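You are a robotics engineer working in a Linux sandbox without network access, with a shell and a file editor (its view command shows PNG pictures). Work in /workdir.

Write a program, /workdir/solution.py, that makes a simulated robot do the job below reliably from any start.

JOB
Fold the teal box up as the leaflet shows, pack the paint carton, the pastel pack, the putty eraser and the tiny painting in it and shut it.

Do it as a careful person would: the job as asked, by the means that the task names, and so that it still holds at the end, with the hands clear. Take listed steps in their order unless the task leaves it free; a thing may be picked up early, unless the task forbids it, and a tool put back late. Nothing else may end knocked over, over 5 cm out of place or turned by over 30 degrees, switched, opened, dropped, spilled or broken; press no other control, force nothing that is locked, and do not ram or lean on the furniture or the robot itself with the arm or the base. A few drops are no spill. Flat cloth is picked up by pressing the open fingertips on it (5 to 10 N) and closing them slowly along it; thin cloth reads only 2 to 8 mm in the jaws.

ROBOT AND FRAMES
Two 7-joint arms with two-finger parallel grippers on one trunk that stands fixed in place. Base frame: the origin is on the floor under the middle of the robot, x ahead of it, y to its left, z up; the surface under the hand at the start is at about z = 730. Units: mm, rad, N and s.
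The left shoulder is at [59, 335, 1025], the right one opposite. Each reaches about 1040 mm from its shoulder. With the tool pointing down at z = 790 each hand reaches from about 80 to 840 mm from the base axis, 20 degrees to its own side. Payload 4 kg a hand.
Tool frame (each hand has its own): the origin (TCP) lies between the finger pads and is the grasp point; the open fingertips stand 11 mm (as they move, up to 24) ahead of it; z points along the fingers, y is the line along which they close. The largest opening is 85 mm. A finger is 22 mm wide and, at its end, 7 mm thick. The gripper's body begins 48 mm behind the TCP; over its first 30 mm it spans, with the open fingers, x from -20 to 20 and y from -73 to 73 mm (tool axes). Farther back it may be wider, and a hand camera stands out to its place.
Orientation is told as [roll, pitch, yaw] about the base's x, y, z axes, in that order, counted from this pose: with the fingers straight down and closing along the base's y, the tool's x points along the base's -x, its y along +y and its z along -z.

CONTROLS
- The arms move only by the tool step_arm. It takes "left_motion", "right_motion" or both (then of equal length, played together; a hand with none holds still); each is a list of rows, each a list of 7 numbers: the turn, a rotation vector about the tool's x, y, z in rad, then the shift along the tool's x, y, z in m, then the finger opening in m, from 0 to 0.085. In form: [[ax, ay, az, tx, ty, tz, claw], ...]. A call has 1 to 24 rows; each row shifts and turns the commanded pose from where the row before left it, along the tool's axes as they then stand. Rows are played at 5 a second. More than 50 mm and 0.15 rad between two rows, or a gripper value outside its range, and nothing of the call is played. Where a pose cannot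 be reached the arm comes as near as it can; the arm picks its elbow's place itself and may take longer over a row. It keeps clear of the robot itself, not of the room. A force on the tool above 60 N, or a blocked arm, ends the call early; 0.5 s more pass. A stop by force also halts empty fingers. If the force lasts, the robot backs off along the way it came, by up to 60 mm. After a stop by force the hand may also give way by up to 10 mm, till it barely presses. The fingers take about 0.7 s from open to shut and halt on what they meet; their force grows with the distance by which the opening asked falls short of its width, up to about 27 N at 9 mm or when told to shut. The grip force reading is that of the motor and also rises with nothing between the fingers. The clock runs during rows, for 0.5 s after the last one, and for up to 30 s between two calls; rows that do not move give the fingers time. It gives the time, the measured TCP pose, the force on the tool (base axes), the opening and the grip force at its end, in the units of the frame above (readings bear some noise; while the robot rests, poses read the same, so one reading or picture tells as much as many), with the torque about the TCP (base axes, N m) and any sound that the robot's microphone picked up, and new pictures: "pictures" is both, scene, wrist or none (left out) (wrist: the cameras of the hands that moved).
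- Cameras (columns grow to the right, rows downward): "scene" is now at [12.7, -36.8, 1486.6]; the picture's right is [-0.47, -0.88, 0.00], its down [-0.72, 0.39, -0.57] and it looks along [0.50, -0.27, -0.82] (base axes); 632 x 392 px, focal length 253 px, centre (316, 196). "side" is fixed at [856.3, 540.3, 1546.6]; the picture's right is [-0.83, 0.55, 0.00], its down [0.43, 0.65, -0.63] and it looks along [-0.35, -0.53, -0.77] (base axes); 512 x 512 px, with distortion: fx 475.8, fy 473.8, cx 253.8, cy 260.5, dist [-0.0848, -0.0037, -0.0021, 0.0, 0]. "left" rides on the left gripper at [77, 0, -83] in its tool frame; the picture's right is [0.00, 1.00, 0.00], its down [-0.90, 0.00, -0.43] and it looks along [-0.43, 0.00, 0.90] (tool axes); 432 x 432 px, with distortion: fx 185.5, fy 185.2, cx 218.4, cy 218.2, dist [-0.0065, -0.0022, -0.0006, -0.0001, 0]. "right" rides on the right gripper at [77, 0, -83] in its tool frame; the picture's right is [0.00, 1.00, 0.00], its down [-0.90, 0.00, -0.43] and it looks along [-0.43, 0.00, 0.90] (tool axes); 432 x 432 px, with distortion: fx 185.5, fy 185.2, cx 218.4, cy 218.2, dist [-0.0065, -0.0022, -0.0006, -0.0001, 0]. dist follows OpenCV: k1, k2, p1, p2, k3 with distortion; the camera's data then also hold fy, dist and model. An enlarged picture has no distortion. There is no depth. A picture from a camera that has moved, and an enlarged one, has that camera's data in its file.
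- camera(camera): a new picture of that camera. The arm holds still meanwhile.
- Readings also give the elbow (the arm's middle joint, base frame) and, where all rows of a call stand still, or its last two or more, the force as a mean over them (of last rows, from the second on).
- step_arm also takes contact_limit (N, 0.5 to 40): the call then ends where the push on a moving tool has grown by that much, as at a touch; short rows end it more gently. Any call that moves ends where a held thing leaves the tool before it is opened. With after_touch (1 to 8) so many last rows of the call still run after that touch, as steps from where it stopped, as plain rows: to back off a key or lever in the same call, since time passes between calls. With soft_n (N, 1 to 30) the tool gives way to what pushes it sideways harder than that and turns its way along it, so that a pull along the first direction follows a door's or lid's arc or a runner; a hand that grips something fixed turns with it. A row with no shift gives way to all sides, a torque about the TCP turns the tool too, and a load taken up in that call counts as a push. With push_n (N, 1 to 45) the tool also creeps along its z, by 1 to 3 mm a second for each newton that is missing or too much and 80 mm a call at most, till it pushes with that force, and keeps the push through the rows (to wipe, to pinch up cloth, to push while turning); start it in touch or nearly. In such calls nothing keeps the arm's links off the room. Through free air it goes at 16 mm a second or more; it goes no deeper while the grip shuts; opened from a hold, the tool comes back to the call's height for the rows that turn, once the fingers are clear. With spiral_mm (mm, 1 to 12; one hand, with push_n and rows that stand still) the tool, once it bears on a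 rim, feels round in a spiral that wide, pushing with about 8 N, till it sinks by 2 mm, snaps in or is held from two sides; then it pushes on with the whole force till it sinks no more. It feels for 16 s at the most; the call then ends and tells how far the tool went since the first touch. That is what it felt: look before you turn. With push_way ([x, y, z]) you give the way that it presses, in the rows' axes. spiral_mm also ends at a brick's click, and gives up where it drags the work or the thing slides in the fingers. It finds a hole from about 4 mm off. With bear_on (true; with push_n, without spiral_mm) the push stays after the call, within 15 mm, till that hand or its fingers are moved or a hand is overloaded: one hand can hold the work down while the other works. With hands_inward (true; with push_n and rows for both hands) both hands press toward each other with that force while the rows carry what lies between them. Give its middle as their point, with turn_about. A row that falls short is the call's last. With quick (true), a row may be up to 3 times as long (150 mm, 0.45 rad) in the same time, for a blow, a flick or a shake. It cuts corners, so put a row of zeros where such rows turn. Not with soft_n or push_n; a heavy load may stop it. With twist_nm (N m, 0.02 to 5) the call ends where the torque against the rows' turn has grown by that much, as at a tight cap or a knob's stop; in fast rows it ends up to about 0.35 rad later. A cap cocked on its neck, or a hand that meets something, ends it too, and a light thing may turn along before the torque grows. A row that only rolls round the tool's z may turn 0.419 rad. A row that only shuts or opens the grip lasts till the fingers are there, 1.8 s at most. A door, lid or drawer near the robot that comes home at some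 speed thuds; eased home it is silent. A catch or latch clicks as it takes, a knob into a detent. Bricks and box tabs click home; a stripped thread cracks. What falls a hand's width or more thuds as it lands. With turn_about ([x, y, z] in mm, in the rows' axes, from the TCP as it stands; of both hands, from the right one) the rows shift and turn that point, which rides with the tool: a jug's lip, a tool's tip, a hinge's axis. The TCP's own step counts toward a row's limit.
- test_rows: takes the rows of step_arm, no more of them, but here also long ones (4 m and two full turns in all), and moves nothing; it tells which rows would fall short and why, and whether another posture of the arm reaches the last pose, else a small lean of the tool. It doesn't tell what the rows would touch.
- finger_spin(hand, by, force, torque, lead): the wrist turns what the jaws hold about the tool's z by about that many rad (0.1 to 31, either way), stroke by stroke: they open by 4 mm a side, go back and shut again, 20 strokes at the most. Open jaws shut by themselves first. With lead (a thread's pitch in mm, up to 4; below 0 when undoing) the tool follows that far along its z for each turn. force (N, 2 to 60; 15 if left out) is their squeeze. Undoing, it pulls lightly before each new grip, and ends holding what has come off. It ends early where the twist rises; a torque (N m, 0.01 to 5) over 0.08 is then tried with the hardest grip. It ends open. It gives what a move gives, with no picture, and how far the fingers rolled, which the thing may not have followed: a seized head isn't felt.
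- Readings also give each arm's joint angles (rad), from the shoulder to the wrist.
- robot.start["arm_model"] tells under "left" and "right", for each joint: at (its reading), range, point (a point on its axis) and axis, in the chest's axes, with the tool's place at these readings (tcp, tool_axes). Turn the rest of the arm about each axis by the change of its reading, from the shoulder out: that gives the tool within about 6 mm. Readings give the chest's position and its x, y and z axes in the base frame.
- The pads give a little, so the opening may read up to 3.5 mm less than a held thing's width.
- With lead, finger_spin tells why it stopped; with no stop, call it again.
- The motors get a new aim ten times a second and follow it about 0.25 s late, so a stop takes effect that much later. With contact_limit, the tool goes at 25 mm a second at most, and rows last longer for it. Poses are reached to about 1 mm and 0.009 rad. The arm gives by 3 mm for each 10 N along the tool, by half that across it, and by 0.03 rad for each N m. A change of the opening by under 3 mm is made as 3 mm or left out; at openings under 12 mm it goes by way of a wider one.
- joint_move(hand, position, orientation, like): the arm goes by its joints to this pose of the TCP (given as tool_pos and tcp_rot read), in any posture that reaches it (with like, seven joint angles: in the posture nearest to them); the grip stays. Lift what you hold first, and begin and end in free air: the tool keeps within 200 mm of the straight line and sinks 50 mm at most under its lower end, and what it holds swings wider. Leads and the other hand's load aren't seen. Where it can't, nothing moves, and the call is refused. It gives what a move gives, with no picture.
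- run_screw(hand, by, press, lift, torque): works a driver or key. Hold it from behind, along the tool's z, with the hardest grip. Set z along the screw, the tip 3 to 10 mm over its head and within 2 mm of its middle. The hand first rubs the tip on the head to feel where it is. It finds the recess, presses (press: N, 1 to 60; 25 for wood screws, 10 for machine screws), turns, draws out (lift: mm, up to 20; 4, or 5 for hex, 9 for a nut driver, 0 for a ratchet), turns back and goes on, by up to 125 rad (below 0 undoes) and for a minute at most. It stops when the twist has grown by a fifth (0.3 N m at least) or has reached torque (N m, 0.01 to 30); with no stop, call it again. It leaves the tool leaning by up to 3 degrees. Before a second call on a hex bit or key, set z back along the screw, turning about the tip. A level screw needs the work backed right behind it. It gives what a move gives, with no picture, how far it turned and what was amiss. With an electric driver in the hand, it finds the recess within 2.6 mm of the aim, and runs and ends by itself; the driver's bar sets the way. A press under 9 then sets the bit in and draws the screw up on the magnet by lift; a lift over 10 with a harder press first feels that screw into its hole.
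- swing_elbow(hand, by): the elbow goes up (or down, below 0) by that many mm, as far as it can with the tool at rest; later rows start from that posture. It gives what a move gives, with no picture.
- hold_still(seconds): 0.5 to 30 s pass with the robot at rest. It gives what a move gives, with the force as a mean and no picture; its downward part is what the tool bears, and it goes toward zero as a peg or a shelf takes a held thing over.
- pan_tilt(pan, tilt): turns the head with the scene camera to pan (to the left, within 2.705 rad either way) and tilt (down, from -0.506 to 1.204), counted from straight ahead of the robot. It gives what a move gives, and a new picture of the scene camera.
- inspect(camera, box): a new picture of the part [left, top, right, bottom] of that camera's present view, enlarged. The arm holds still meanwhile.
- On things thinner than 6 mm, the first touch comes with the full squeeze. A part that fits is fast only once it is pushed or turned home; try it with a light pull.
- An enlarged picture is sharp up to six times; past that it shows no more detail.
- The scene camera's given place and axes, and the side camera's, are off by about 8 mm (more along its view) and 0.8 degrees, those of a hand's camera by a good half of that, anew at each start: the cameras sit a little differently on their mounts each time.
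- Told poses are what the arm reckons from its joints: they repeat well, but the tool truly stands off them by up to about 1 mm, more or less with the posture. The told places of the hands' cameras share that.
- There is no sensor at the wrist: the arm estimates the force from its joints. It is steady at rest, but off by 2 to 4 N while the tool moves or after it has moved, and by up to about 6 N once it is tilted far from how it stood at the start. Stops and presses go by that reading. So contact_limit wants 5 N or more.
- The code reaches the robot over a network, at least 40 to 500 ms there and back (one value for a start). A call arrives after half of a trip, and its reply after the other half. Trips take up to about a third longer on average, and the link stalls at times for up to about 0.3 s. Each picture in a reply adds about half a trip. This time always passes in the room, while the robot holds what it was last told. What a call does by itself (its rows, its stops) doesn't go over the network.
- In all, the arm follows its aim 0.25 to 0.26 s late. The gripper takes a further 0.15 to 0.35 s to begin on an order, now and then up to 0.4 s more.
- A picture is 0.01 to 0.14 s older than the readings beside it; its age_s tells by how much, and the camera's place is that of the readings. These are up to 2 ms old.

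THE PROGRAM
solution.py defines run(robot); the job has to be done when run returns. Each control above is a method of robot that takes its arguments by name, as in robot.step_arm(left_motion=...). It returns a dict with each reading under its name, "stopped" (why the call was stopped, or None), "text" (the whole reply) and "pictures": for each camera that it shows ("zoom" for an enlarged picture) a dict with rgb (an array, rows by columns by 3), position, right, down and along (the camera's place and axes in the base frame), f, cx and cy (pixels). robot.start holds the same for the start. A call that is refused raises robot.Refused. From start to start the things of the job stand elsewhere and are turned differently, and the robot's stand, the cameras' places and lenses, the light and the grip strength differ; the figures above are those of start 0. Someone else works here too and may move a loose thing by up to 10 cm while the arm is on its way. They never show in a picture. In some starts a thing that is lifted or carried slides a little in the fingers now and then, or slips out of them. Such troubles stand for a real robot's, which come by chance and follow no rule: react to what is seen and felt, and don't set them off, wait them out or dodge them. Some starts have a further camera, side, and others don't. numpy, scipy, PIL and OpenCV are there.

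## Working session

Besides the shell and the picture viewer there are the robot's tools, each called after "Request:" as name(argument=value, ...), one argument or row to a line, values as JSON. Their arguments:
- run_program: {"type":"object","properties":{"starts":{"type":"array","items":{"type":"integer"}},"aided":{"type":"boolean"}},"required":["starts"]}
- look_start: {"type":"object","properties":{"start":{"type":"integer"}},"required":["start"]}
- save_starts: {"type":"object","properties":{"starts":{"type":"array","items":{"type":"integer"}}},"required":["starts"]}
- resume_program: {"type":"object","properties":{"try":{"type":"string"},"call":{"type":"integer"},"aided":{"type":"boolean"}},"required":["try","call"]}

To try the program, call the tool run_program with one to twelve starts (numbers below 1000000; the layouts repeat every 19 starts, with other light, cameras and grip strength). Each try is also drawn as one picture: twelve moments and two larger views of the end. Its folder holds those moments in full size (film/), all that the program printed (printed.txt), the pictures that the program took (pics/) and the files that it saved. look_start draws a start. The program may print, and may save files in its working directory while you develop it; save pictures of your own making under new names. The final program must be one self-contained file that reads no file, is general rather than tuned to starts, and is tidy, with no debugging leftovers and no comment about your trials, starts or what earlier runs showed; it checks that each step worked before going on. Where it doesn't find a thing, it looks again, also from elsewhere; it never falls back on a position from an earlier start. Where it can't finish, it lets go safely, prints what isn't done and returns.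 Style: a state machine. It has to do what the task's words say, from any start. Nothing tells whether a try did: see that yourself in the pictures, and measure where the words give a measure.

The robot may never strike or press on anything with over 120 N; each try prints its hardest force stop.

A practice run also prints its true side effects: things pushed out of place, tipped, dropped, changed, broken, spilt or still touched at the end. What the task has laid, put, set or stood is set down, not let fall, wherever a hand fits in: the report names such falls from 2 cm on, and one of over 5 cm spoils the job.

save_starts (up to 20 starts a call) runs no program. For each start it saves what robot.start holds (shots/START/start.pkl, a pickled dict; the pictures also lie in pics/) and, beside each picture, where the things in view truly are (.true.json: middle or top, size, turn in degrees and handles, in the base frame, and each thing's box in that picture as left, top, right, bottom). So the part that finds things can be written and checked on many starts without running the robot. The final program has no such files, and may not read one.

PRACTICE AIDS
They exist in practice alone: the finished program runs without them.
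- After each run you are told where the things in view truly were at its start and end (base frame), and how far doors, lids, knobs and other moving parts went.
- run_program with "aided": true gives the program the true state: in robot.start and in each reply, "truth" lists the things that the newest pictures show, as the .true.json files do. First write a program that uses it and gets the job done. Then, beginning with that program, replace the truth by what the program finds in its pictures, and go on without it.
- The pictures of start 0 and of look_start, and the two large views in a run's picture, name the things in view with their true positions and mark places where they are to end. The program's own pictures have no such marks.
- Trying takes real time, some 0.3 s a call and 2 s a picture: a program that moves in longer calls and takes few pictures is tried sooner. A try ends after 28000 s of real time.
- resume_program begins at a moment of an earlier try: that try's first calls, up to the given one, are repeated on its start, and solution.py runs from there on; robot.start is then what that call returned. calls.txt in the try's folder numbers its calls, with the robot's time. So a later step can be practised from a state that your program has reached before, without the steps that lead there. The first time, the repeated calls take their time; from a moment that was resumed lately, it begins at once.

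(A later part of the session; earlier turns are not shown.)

View /workdir/pics/all.png

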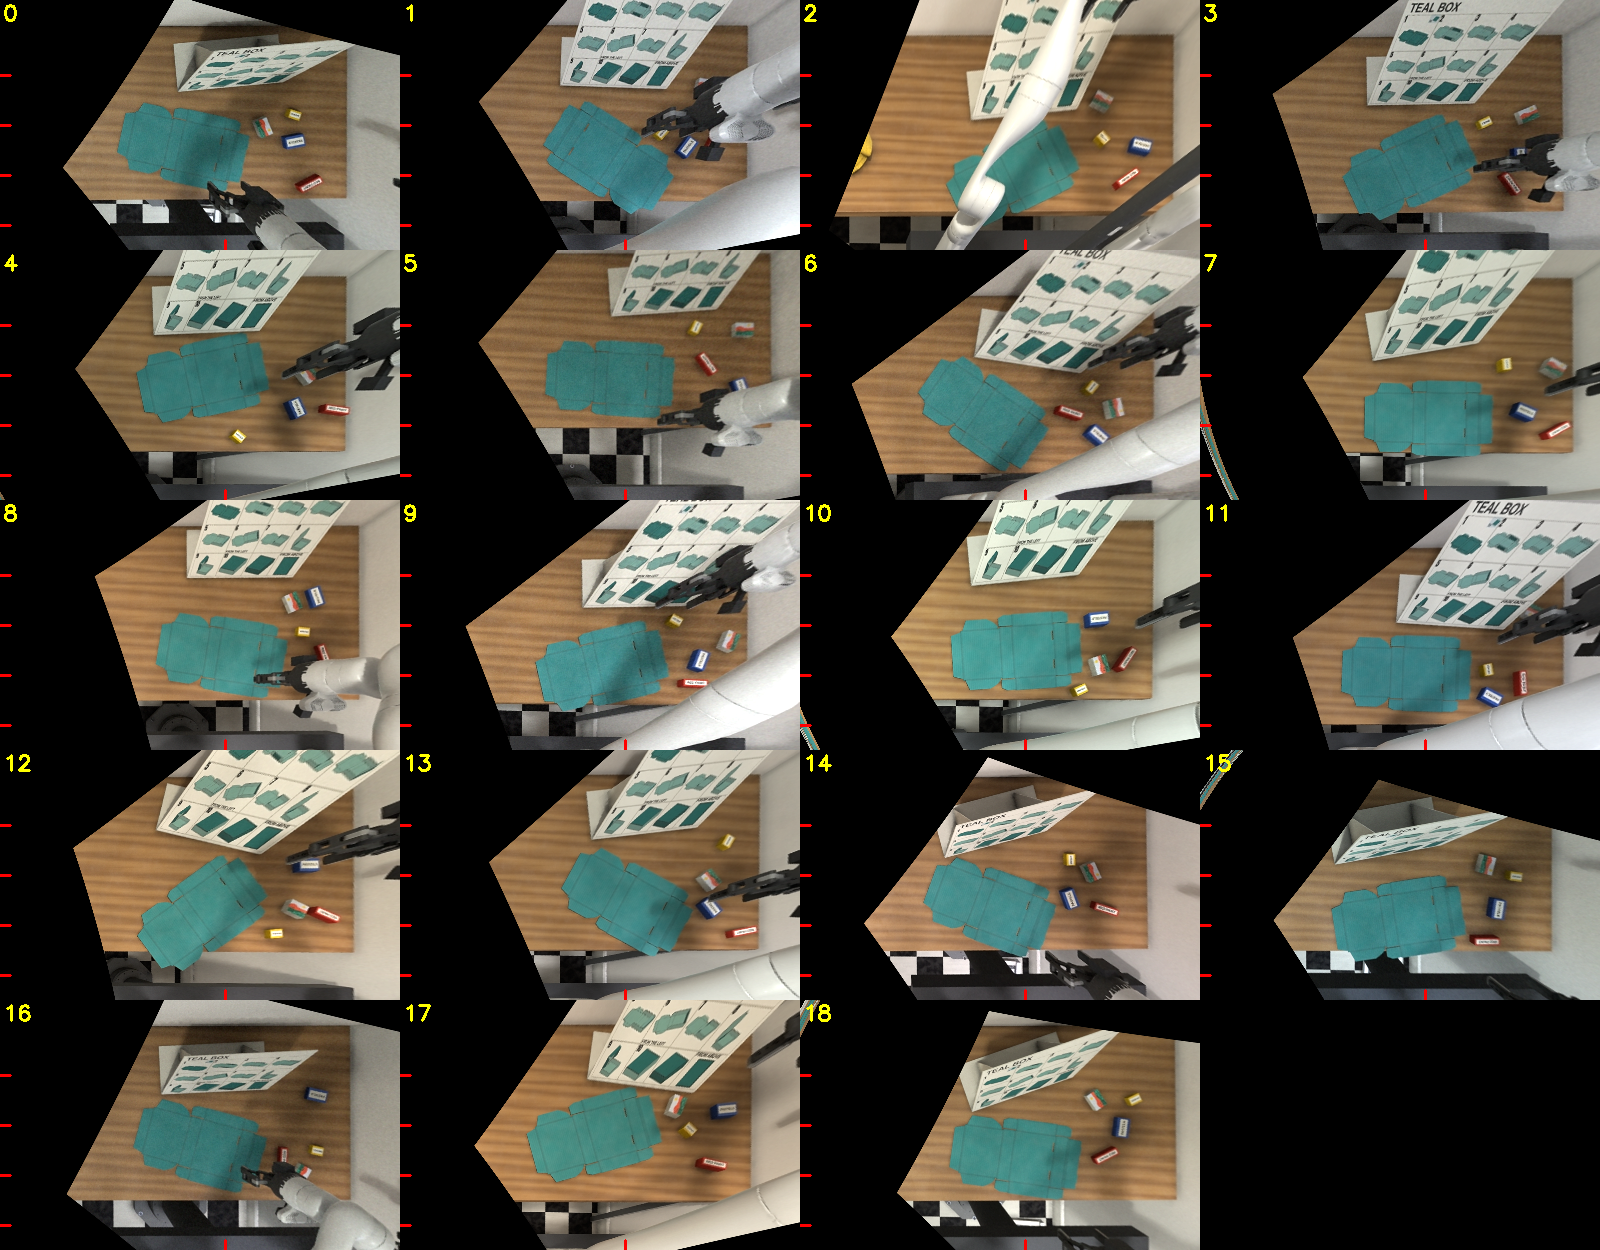

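```bash
cd /workdir; cat dev/e12.py; echo ---; cat dev/e13.py; for r in 025 026 027 028 030; do echo == $r; head -c 3800 runs/${r}_start0/printed.txt | cut -c1-150; done
```

```text
def run(robot):
    g=Dev(robot);B=g.B;g.look('start')
    nudge(g,R,-1,-30,down(90));nudge(g,R,1,-30,down(90))
    front(g)
---
def run(robot):
    g=Dev(robot);B=g.B;g.look('start')
    front2(g);roll(g)
== 025
     start t185 box [475.4  94.2] -0.5 tilt 0 LF=84 RS=80 RB=-9 LS=71 LB=-13
     nudge r t195 tip [-114.  -30.   32.] e [ 0.3 -0.   0. ] F [-2.8  1.5 -0.1] w 0.0 el -76
    nudged t198 box [475.6  94.2] -0.5 tilt 0 LS=88 RF=85
     nudge r t209 tip [113.9 -30.6  31.8] e [-0.3  0.6  0.2] F [ 3.  -0.8  0.9] w 0.0 el -81
    nudged t211 box [475.4  94.2] -0.5 tilt 0 RS=86
    pushed r t228 tip [   1.4 -186.3   -0.2] e [-1.4 10.5  0.1] F [ -1.3 -13.5   4.9] w 0.0 el -92
       top t231 box [475.4  94.2] -0.5 tilt 0 WT=4 IW=95
    lifted t235 box [475.4  94.2] -0.5 tilt 0 WT=2 IW=48
           r t238 tip [   0.  -192.3    4.2] e [ 0.1 -0.4  0.8] F [ 1.   1.3 -0.3] w 0.0 el -295
        up t241 box [475.4  94.2] -0.5 tilt 0 FW=7 WT=4 IW=60
        up t244 box [475.4  94.2] -0.5 tilt 0 FW=5 WT=7 IW=81
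        up t247 box [475.4  94.2] -0.5 tilt 0 FW=-0 WT=0 IW=55
           r t250 tip [  0.7 -64.4  43.5] e [-0.6 -0.2  0.6] F [0.3 0.5 1.9] w 39.6 el -160
       100 t250 box [475.4  94.2] -0.5 tilt 0 
           r t253 tip [  0.4 -66.7  31.2] e [-0.3 -0.6  0.6] F [0.6 0.4 0.2] w 32.4 el -110
       130 t253 box [475.4  94.2] -0.5 tilt 0 
           r t255 tip [  0.4 -73.   21.8] e [-0.3 -0.4  0.2] F [0.7 1.2 1.3] w 19.2 el -115
       160 t255 box [475.4  94.2] -0.5 tilt 0 
           r t258 tip [  0.8 -74.   11.4] e [-0.7  0.1  0.6] F [-0.7  0.3  0. ] w 19.2 el -54
       low t258 box [475.4  94.2] -0.5 tilt 0 
           r t260 tip [  1.1 -77.2  13.6] e [-1.  -0.9  0.4] F [0.3 1.4 0.3] w 0.0 el -55
     pinch t260 box [476.   95.8] -0.6 tilt 0 
      open t262 box [476.2  95.8] -0.6 tilt 0 
      free t264 box [476.2  95.8] -0.6 tilt 0 
== 026
     start t235 box [475.8  95.8] -0.6 tilt 0 IW=48 WT=2 LS=88 RS=86 RB=-9 LB=-13 LF=84 RF=85
    pushed r t246 tip [   2.7 -140.7    4.2] e [-2.8  8.6 -1.2] F [ -1.2 -12.4   6.8] w 0.0 el -72
           t246 box [475.8  95.8] -0.6 tilt 0 IW=129 WT=8
           r t248 tip [   0.9 -128.7   21.7] e [-1.   1.2  0.9] F [ 0.2 -3.1 -0.5] w 0.0 el -75
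      lift t248 box [475.8  95.8] -0.6 tilt 0 IW=122 WT=6 FW=4
           r t250 tip [   1.2 -115.5   39.2] e [-1.3  0.2 -0.7] F [-0.7 -1.8  0.2] w 0.0 el -71
      lift t250 box [475.8  95.8] -0.6 tilt 0 IW=118 FW=5
           r t255 tip [  1.4 -96.1  33.5] e [-1.5  0.  -0. ] F [-0.3 -0.7  1.2] w 0.0 el -62
     FW up t258 box [475.8  95.8] -0.6 tilt 0 IW=132 WT=8 FW=3
      rest t260 box [476.2  96. ] -0.6 tilt 0 IW=78 WT=0 FW=-0
           r t262 tip [   1.5 -129.3   63. ] e [-1.4 -0.3  0.7] F [0.8 1.7 1.2] w 0.0 el -229
           r t266 tip [  1.7 -69.4  47. ] e [-1.7 -0.3  0.2] F [0.5 1.1 0.9] w 42.0 el -189
        up t266 box [476.2  96. ] -0.6 tilt 0 
           r t269 tip [  1.6 -66.9  40.3] e [-1.6  0.2 -0.3] F [-0.6  1.8  0.5] w 34.1 el -105
       115 t269 box [476.2  96. ] -0.6 tilt 0 
           r t271 tip [  1.2 -68.2  31.3] e [-1.3 -0.3  0. ] F [-0.9  0.3  1.3] w 30.0 el -85
       135 t271 box [476.2  96. ] -0.6 tilt 0 
           r t274 tip [  1.5 -72.   23.2] e [-1.5 -0.2  0.2] F [-1.2  0.9  0.8] w 22.0 el -82
       155 t274 box [476.2  96. ] -0.6 tilt 0 
           r t276 tip [  1.9 -73.6  13.8] e [-1.9 -0.4  0.2] F [-0.2  1.3  0.1] w 17.9 el -45
       low t276 box [476.2  96. ] -0.6 tilt 0 
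           r t278 tip [  1.3 -78.   13.8] e [-1.2  0.   0.2] F [-0.3  2.5 -0.1] w 0.0 el -47
     pinch t278 box [476.2  95.8] -0.6 tilt 0 
      open t280 box [476.2  95.8] -0.6 tilt 0 
      free t282 box [476.2  95.8] -0.6 tilt 0 
== 027
     start t235 box [475.8  95.8] -0.6 tilt 0 IW=48 WT=2 LS=88 RS=86 RB=-9 LB=-13 LF=84 RF=85
           r t242 tip [   1.1 -136.6   12.9] e [-1.2  0.1 -1. ] F [-1.6 -0.1  2.2] w 3.2 el -77
   pinched t242 box [475.8  95.8] -0.6 tilt 0 IW=82 WT=7
           r t244 tip [   1.  -134.7   25.5] e [-1.1  0.1  0.6] F [-0.6 -0.  -0.4] w 3.2 el -78
      lift t244 box [475.8  95.8] -0.6 tilt 0 IW=68 FW=14
           r t246 tip [   1.3 -129.7   38.4] e [-1.3  0.5  1. ] F [ 0.4 -1.1 -2.9] w 3.2 el -80
      lift t246 box [475.8  95.8] -0.6 tilt 0 IW=56 WT=5 FW=29
           r t249 tip [   1.1 -105.1   58.6] e [-1.1 -0.3  0.2] F [ 0.2 -0.6 -1.9] w 2.9 el -3
      lift t249 box [475.8  95.8] -0.6 tilt 0 IW=46 WT=4 FW=61 LS=86 LF=86
    let go t252 box [475.8  95.8] -0.6 tilt 0 IW=53 FW=37
      rest t254 box [475.8  95.8] -0.6 tilt 0 IW=78 WT=5 FW=1
           r t260 tip [  2.1 -95.9  52.4] e [ -2.1   0.1 -18.9] F [-9.7 -8.2 34.8] w 0.0 el -67
     FW up t264 box [475.8  95.8] -0.6 tilt 0 IW=74 WT=7 FW=80 LF=88 RF=88
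      rest t265 box [476.6  96.6] -0.3 tilt 0 IW=55 WT=2 FW=42 LF=86 RF=85
           r t268 tip [   0.8 -129.6   64.1] e [-0.8 -0.1 -0.4] F [-0.7  1.4  1.5] w 0.0 el -222
           r t271 tip [  1.3 -69.8  48.4] e [-1.2 -0.  -1.2] F [-0.3 -1.4  2.3] w 42.0 el -189
        up t271 box [476.6  96.6] -0.3 tilt 0 IW=80 WT=6 FW=90 LF=90 RF=90
           r t274 tip [  1.6 -66.   42.7] e [-1.5 -0.6 -2.6] F [-1.6 -0.6  5.1] w 34.5 el -107
       115 t274 box [476.6  96.6] -0.3 tilt 0 IW=98 WT=9 FW=90 RF=90
  LEFT TOOL
           r t277 tip [  2.1 -68.3  35.6] e [0. 0. 0.] F [0.1 0.8 3. ] w 30.4 el -85
       135 t277 box [476.6  96.6] -0.3 tilt 0 IW=114 WT=10
           r t279 tip [  2.  -70.8  30.1] e [-1.8 -1.1 -6.5] F [ 0.6  1.1 13.1] w 25.2 el -86
       155 t279 box [476.6  96.6] -0.3 tilt 0 IW=124 WT=14 RS=85
           r t282 tip [  2.2 -73.2  23.2] e [-2.  -0.6 -9.1] F [-0.9 -0.6 16.8] w 20.4 el -49
       low t282 box [476.6  96.6] -0.3 tilt 0 IW=125 WT=31 LS=87 RS=87
           r t284 tip [  2.1 -78.2  16. ] e [-1.9  0.2 -2.2] F [2.4 1.  6.3] w 10.4 el -47
     pinch t284 box [476.6  96.4] -0.3 tilt 0 IW=124 WT=55 LS=87 RS=87
      open t287 box [476.6  96.4] -0.3 tilt 0 IW=114 WT=45 FW=89
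      free t289 box [476.6  96.4] -0.3 tilt 0 IW=73 WT=28 FW=52 RS=86 LF=86 RF=85
== 028
     start t284 box [476.6  96.4] -0.3 tilt 0 IW=124 WT=55 FW=91 RF=90 LF=90 LS=87 RS=87 RB=-9 LB=-13
           l t295 tip [-60.2 -77.1  59.2] e [0. 0. 0.] F [ 0.  -1.2  1.2] w 0.0 el 99
           l t296 tip [-59.9 -77.7  58.7] e [-0.2  0.6 -2.5] F [-0.6 -0.3  6.9] w 0.0 el 98
           r t296 tip [  0.4 -77.8  15.1] e [ 1.5 -0.1 -0.4] F [-0.7  1.4  5.4] w 9.2 el -48
           t296 box [476.6  96.4] -0.3 tilt 0 IW=120 WT=60 BW=-0
           l t298 tip [-59.9 -78.   58.3] e [-0.2  0.8 -5.1] F [-1.4  0.2 12.8] w 0.0 el 96
           r t298 tip [  0.4 -77.8  15.1] e [ 1.5 -0.1 -1.9] F [-0.9  0.8  7.6] w 9.2 el -49
           t298 box [476.6  96.4] -0.3 tilt 0 
           l t300 tip [-59.5 -78.2  58.1] e [-0.5  1.  -7.8] F [-2.7  0.4 19.1] w 0.0 el 95
           r t300 tip [  0.5 -77.9  15. ] e [ 1.4  0.  -3.3] F [-2.4  0.3  9.4] w 9.2 el -49
           t300 box [476.6  96.4] -0.3 tilt 0 
           l t301 tip [-59.4 -78.1  57.9] e [ -0.5   0.9 -10.6] F [-2.3 -0.6 26.2] w 0.0 el 94
           r t301 tip [  0.6 -77.8  15. ] e [ 1.3 -0.1 -4.8] F [-2.5 -0.  12.6] w 9.2 el -49
           t301 box [476.6  96.4] -0.3 tilt 0 
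           l t303 tip [-59.4 -78.3  57.7] e [ -0.5   1.  -13.4] F [-2.8  0.1 32.9] w 0.0 el 92
           r t303 tip [  0.6 -77.9  14.9] e [ 1.3  0.  -6.2] F [-3.  -0.9 14.8] w 9.2 el -49
           t303 box [476.6  96.4] -0.3 tilt 1 IW=118 WT=62
           l t305 tip [-59.2 -78.2  57.4] e [ -0.7   0.9 -16.1] F [-3.6  0.4 37. ] w 0.0 el 91
           r t305 tip [  0.7 -77.6  14.8] e [ 1.2 -0.3 -7.6] F [-4.3 -1.6 18.2] w 9.2 el -48
           t305 box [476.6  96.4] -0.3 tilt 1 IW=114 WT=66
      held t316 box [476.6  96.4] -0.3 tilt 1 IW=101 WT=80 LS=89 RS=89
     L off t319 box [476.6  96.4] -0.3 tilt 0 BW=-0
      open t322 box [475.8  97.4] -0.2 tilt 0 WT=78
      free t323 box [475.8  97.4] -0.2 tilt 0 
== 030
     start t328 box [476.2  97.4] -0.2 tilt 0 WT=79 IW=100 FW=90 RF=90 LF=90 RS=89 LS=89 LB=-13 RB=-9
        in t334 box [476.2  97.4] -0.2 tilt 0 
           r t344 tip [  0.7 -77.5  51.9] e [-0.6  0.5 -1.9] F [-1.9  0.5  5.5] w 0.0 el -7
           r t346 tip [  0.5 -76.6  51.5] e [-0.4 -0.4 -5.5] F [-3.7  0.1 11.9] w 0.0 el -7
           t346 box [476.2  97.4] -0.2 tilt 0 FW=90
           r t348 tip [  0.6 -76.2  51.4] e [-0.5 -0.7 -9.4] F [-4.9 -1.2 17.9] w 0.0 el -7
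           t348 box [476.2  97.4] -0.2 tilt 0 
           r t349 tip [  0.6 -76.2  51.2] e [ -0.5  -0.7 -13.2] F [-5.8 -1.5 24.5] w 0.0 el -7
           t349 box [476.2  97.4] -0.2 tilt 0 WT=80 IW=99
           r t351 tip [  0.8 -76.3  50.7] e [ -0.7  -0.6 -16.7] F [-7.8 -2.6 31.1] w 0.0 el -7
           t351 box [476.2  97.4] -0.2 tilt 0 WT=84 IW=95
           r t353 tip [  0.9 -76.   50.3] e [ -0.8  -0.8 -20.3] F [-9.6 -4.2 37.6] w 0.0 el -5
           t353 box [476.2  97.4] -0.2 tilt 0 WT=88 IW=93
           r t355 tip [  1.  -75.8  50.1] e [ -0.9  -1.  -24.1] F [-11.3  -5.4  44.3] w 0.0 el -5
           t355 box [476.2  97.4] -0.2 tilt 0 WT=89 IW=91
      held t366 box [477.2  98. ] -0.0 tilt 0 
time: 365.7
left_tool_pos: [306.3, 157.4, 875.8]
left_tcp_rot: [0.007, 0.001, 0.0]
left_wrist_force: [-0.1, 0.0, 0.4]
left_mean force: [-0.13, 0.01, 0.56]
left_wrist_torque: [0.05, -0.12, -0.16]
left_width: 0.0
left_gripper_force: 15.1
left_joint angles: [0.117, 0.323, -0.607, 2.197, 0.29, 0.702, 2.217]
left_elbow: [190.0, 320.9, 1425.1]
right_tool_pos: [477.8, 21.8, 804.3]
right_tcp_rot: [-0.005, -0.008, 1.566]
right_wrist_force: [-9.5, -3.7, 43.7]
right_mean force: [-10.3, -4.49, 44.05]
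right_wrist_torque: [-0.27, 0.03, -0.08]
right_width: 0.0
right_gripper_force: 17.5
right_joint angles: [1.196, 0.981, 0.953, 1.491, -0.86, 1.115, -1.642]
right_elbow: [197.0, -5.1, 1254.1]
chest position: [-0.8, -0.2, 1025.0]
chest axes: [[1.0, 0.0, 0.0009], [0.0, 1.0, 0.0001], [-0.0009, -0.0001, 1.0]]
head pan, tilt: [-0.492, 0.963]
      free t369 box [476.8  97.6] -0.2 tilt 0 WT=88 FW=89
        in t375 box [476.8  97.6] -0.2 tilt 0 
```

```bash
cd /workdir; for r in 034 035 036; do echo == $r; head -c 5000 runs/${r}_start0/printed.txt | cut -c1-130; done; ls runs/036_start0 runs/038_start20/pics | head -40
```

```text
== 034
     start t604 box [474.3  87.1] 0.5 tilt 0 FL=90 IW=91 FW=89 WT=88 LF=90 RS=89 LS=89 RW=95 LW=92
           l t608 tip [ -0.5 256.9 111.3] e [0.5 0.9 2.4] F [ 0.7 -1.1 -3. ] w 2.9 el 495
      lift t608 box [474.3  87.1] 0.5 tilt 0 FL=58 LID=11 RB=88 BW=21
           l t612 tip [ -0.2 172.2 188.7] e [0.1 0.5 2. ] F [ 0.5  1.1 -3.3] w 2.9 el 342
      lift t612 box [474.3  87.1] 0.5 tilt 0 FL=51 LID=10 BW=54
           l t616 tip [ -0.1 256.8 112.2] e [ 0.2 -1.4  0. ] F [0.5 4.5 3.6] w 2.9 el 489
    let go t620 box [474.3  87.1] 0.5 tilt 0 FL=49 BW=18 LB=86
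           l t627 tip [ -0.4 169.8 153. ] e [ 0.3 -0.3  1.3] F [-1.6  0.3  0.5] w 0.0 el 720
       end t627 box [474.3  87.1] 0.5 tilt 0 LID=27 BW=41
           l t630 tip [ -1.1 118.6 102. ] e [ 1.  -0.4  0.8] F [0.6 1.8 0.9] w 0.0 el 707
       low t630 box [474.3  87.1] 0.5 tilt 0 LID=30 BW=52
           l t633 tip [-0.6 83.7 58. ] e [ 0.5 -1.1  0.5] F [-0.6  3.2  3.5] w 0.0 el 692
       low t633 box [474.3  87.1] 0.5 tilt 0 LID=22 RB=89 BW=82 LB=89
           t644 box [474.3  87.1] 0.5 tilt 0 LID=21
      rest t649 box [475.6  82.8] 0.5 tilt 0 RB=88 BW=40 LB=86
  LEFT TOOL
           l t660 tip [  0.1 166.3 156.1] e [-0.1  0.4 -0.3] F [ 1.3 -0.4  1.5] w 0.0 el 720
       end t660 box [475.6  82.8] 0.5 tilt 0 LID=16
           l t662 tip [  0.1 118.1 103.3] e [-0.1  0.  -0.4] F [-1.1 -0.4  1.6] w 0.0 el 705
       low t662 box [475.6  82.8] 0.5 tilt 0 LID=19 BW=62
           l t665 tip [-0.  83.5 59.2] e [ 0.  -0.9 -0.7] F [-1.1  2.1  3.8] w 0.0 el 691
       low t665 box [475.6  82.8] 0.5 tilt 0 LID=21 RB=89 BW=86 LB=89
           r t665 tip [  0.2 -93.6  38.2] e [-0.1  0.5 -0.2] F [ 1.  -0.1  0.3] w 0.0 el -159
           l t668 tip [ 0.2 73.2 58.2] e [-0.2 -1.  -1.1] F [-0.1  3.   0.2] w 50.4 el 687
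           r t668 tip [  0.4 -94.8  38.2] e [-0.3  1.7 -0.2] F [ 0.5 -2.2  0.7] w 0.0 el -159
        40 t668 box [475.6  82.8] 0.5 tilt 4 FW=90 LID=24 LF=91 RB=90 BW=90 LB=90
           l t671 tip [ 0.3 59.4 61.9] e [-0.4 -1.6 -1.3] F [0.4 3.6 2.9] w 73.2 el 623
           r t671 tip [  0.5 -95.8  37.6] e [-0.4  2.7  0.4] F [ 0.1 -3.7  1.3] w 0.0 el -159
        60 t671 box [475.6  82.8] 0.5 tilt 9 LID=34
           l t673 tip [-0.  48.2 60.4] e [ 0.1 -0.3 -1.2] F [0.4 2.4 2.3] w 83.2 el 554
           r t673 tip [  0.  -93.9  38.3] e [ 0.1  0.8 -0.3] F [-0.4 -1.2  0.8] w 0.0 el -159
        70 t673 box [475.6  82.8] 0.5 tilt 0 LID=61 RB=91
        70 t676 box [475.3  82.4] 0.4 tilt 0 LID=66 LF=90
           l t679 tip [ 0.5 47.7 59.3] e [-0.2  0.2 -1.7] F [0.9 0.4 2.5] w 81.6 el 554
     R off t679 box [475.3  71.4] 0.4 tilt 0 RB=90 LB=90
           r t682 tip [ -0.1 -97.5  62. ] e [ 0.1  0.7 -0.2] F [ 0.2 -1.   1.2] w 0.0 el -60
           l t682 tip [ 0.5 59.1 59.1] e [-0.1 -0.2 -1.5] F [0.6 2.4 3.5] w 81.6 el 555
      tuck t682 box [475.3  71.4] 0.4 tilt 0 FL=69 LID=66 BW=89
           r t685 tip [ -0.1 -82.2  54.5] e [ 0.1  1.7 -0. ] F [ 0.1 -2.1  0.1] w 0.0 el -53
           l t685 tip [ 0.4 59.  59.8] e [ 0.  -0.  -1.9] F [0.2 2.4 4.4] w 82.4 el 555
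      tuck t685 box [475.3  71.4] 0.4 tilt 0 FL=88 LID=71 BW=84
           l t687 tip [ 0.6 48.9 59.5] e [-0.6 -1.7 -3.3] F [-1.7  5.8  7.7] w 84.4 el 532
           r t687 tip [ -0.7 -82.7  53.6] e [0.6 2.2 0.9] F [ 0.2 -2.5  0.7] w 0.0 el -52
        74 t687 box [475.3  71.4] 0.4 tilt 0 FL=93 LID=68 BW=88
           l t689 tip [ 0.5 46.9 56.8] e [-0.5 -0.4 -3.1] F [-0.6  4.4  6.8] w 84.0 el 509
           r t689 tip [ -0.6 -81.9  54.1] e [0.6 1.4 0.4] F [ 1.8 -1.5  0.5] w 0.0 el -52
        78 t689 box [475.3  71.4] 0.4 tilt 0 FL=98 LID=70 BW=90
           l t691 tip [ 0.4 46.3 54.6] e [-0.4 -0.4 -3.2] F [-0.1  4.2  7.2] w 83.6 el 488
           r t691 tip [ -1.2 -81.7  54. ] e [1.1 1.2 0.5] F [ 0.2 -0.9  1.4] w 0.0 el -52
        82 t691 box [475.3  71.4] 0.4 tilt 0 FL=99 LID=73
  LEFT TOOL
     R off t692 box [475.   62.4] 0.0 tilt 0 FL=56 LID=78 BW=90
           r t696 tip [  0.3 -53.7  53.8] e [-0.2 -1.3 -5.8] F [-2.2  0.9 12.6] w 0.0 el -46
   pressed t707 box [475.   60.4] 0.0 tilt 0 FL=-1 LID=92 BW=87
     L off t709 box [475.   60.4] 0.0 tilt 0 FL=-3
     R off t710 box [475.   60.4] 0.0 tilt 0 FL=17 LID=67 BW=84
       end t732 box [475.   60.4] 0.0 tilt 0 
== 035
     start t676 box [475.3  82.4] 0.4 tilt 0 WT=87 FW=90 LID=66 IW=92 FL=48 BW=90 RB=91 LB=91 RW=95 LW=92
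a 676.5 [('', [475.0, 82.0, 731.0], None, 0), ('lid', [475.0, 93.0, 810.0], 66.3, None), ('back wall', [475.0, 164.0, 756.0], 90.5
           r t678 tip [  0.1 -94.2  37.6] e [-0.2 -0.8  0.4] F [0.3 0.2 1.2] w 0.0 el -160
           l t678 tip [ 0.7 47.5 58.8] e [0.3 0.1 0. ] F [0.8 2.  2.1] w 82.0 el 554
-95 678.4 [('', [475.0, 82.0, 731.0], None, 0), ('lid', [475.0, 91.0, 807.0], 68.1, None), ('back wall', [475.0, 163.0, 756.0], 90
           r t680 tip [ -0.4 -97.1  37.4] e [ 0.3 -0.8  0.7] F [-0.3  2.6  0.8] w 0.0 el -162
           l t680 tip [ 0.7 47.2 58.7] e [0.3 0.3 0. ] F [0.7 1.  2.3] w 81.6 el 554
-98 680.0 [('', [475.0, 79.0, 731.0], None, 0), ('lid', [475.0, 89.0, 808.0], 68.0, None), ('back wall', [474.0, 160.0, 756.0], 90
           r t682 tip [   0.  -102.6   37.4] e [-0.1 -0.3  0.7] F [-0.3  2.6  0.7] w 0.0 el -164
           l t682 tip [ 0.7 47.2 58.7] e [0.3 0.3 0. ] F [0.5 0.8 2.3] w 81.6 el 554
-103 681.5 [('', [475.0, 79.0, 731.0], None, 0), ('lid', [475.0, 89.0, 808.0], 68.0, None), ('back wall', [474.0, 160.0, 756.0], 9
           r t683 tip [   0.3 -109.6   38. ] e [-0.4 -0.3  0.1] F [-0.6  2.2  0.8] w 0.0 el -168
           l t683 tip [ 0.7 47.3 58.7] e [0.3 0.2 0. ] F [0.4 0.6 2.5] w 81.6 el 554
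-110 683.0 [('', [475.0, 79.0, 731.0], None, 0), ('lid', [475.0, 89.0, 808.0], 67.9, None), ('back wall', [474.0, 160.0, 756.0], 9
w 688.2 [('', [475.0, 79.0, 731.0], None, 0), ('lid', [475.0, 89.0, 808.0], 67.9, None), ('back wall', [474.0, 160.0, 756.0], 90.5
125 689.7 [('', [475.0, 79.0, 731.0], None, 0), ('lid', [475.0, 89.0, 808.0], 67.9, None), ('back wall', [475.0, 160.0, 756.0], 90
           l t692 tip [ 0.8 47.3 58.7] e [0.2 0.2 0. ] F [0.6 0.2 2.4] w 81.6 el 554
up 691.9 [('', [475.0, 79.0, 731.0], None, 0), ('lid', [475.0, 89.0, 808.0], 67.9, None), ('back wall', [475.0, 160.0, 756.0], 90.
== 036
     start t692 box [475.4  79.1] 0.4 tilt 0 FL=48 LID=68 BW=90 WT=87 FW=89 IW=92 RB=90 LB=90 RW=95 LW=92 RS=89
        70 t695 box [474.4  76.4] 0.4 tilt 0 
           r t698 tip [ -0.  -97.8  61.5] e [-0.   0.8  0.3] F [-0.5 -0.1  1.3] w 0.0 el -57
           l t698 tip [-0.3 48.2 58.4] e [ 0.5 -0.8 -0.1] F [0.5 0.9 3.6] w 81.6 el 550
      tuck t698 box [474.4  77.4] 0.4 tilt 0 FL=75 LID=70 BW=89
           r t701 tip [  0.5 -83.4  54.7] e [-0.5  1.4  0. ] F [-0.5 -2.2 -0.5] w 0.0 el -49
           l t701 tip [-0.3 48.9 58.9] e [ 0.5 -1.3 -0.3] F [-0.1  2.3  3.8] w 82.4 el 550
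      tuck t701 box [474.1  79.7] 0.7 tilt 0 FL=93 LID=72 BW=87
           r t704 tip [  0.4 -82.5  52.9] e [-0.8  1.6  0.1] F [-0.2 -2.  -0.7] w 0.0 el -49
        in t704 box [474.1  79.7] 0.7 tilt 0 FL=95
           l t706 tip [ 0.3 48.4 55.5] e [-0.3 -0.7 -1.3] F [1.6 1.4 6.5] w 82.8 el 525
           r t706 tip [  0.  -82.   52.2] e [-0.4  1.1  0.8] F [-1.7 -2.3  0.3] w 0.0 el -48
        76 t706 box [474.4  79.8] 0.5 tilt 0 LID=78 BW=86
           l t708 tip [-0.1 48.1 51.2] e [ 0.1 -1.2 -1.1] F [1.4 0.7 4.8] w 80.9 el 493
           r t708 tip [ -0.2 -81.   52.9] e [-0.2  0.2  0.1] F [-1.  -0.8  0.2] w 0.0 el -48
        82 t708 box [474.4  80.4] 0.4 tilt 0 FL=92 LID=84
           l t710 tip [-0.2 47.  48.8] e [ 0.2 -0.5 -1. ] F [0.8 1.4 5.4] w 80.9 el 473
           r t710 tip [ -0.2 -81.1  52.9] e [-0.2  0.3  0.1] F [-1.5  0.1 -0.2] w 0.0 el -48
        86 t710 box [473.9  79.6] 0.5 tilt 0 FL=91 LID=87
           l t711 tip [-0.2 46.7 44.7] e [ 0.2 -0.5 -0.2] F [0.2 1.1 4.5] w 78.4 el 449
           r t711 tip [ -0.2 -80.7  53.1] e [-0.3 -0.1 -0.1] F [-1.1  1.5  0.7] w 0.0 el -48
        90 t711 box [473.6  79.4] 0.4 tilt 0 FL=88 LID=92 WT=86 IW=93
     R off t713 box [473.6  79.4] 0.4 tilt 0 
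      R up t715 box [473.6  78.6] 0.3 tilt 0 
           r t719 tip [  0.3 -55.2  48.7] e [-0.3  0.2 -0.7] F [-0.2  2.4  3.3] w 0.0 el -37
   pressed t730 box [474.4  77.1] 0.4 tilt 0 FL=86 LID=94
     L off t732 box [474.4  77. ] 0.4 tilt 0 LS=89
     R off t734 box [474.4  77.1] 0.5 tilt 0 
       end t755 box [474.4  77.1] 0.5 tilt 0 
runs/036_start0:
calls.txt
film
film.png
pics
printed.txt
solution.py

runs/038_start20/pics:
000_left.json
000_left.png
000_right.json
000_right.png
000_scene.json
000_scene.png
000_side.json
000_side.png
007_left.json
007_left.png
008_right.json
008_right.png
010_left.json
010_left.png
011_right.json
011_right.png
016_left.json
016_left.png
020_left.json
020_left.png
023_left.json
023_left.png
027_right.json
027_right.png
029_right.json
029_right.png
034_right.json
034_right.png
035_zoom.json
035_zoom.png
039_right.json
```

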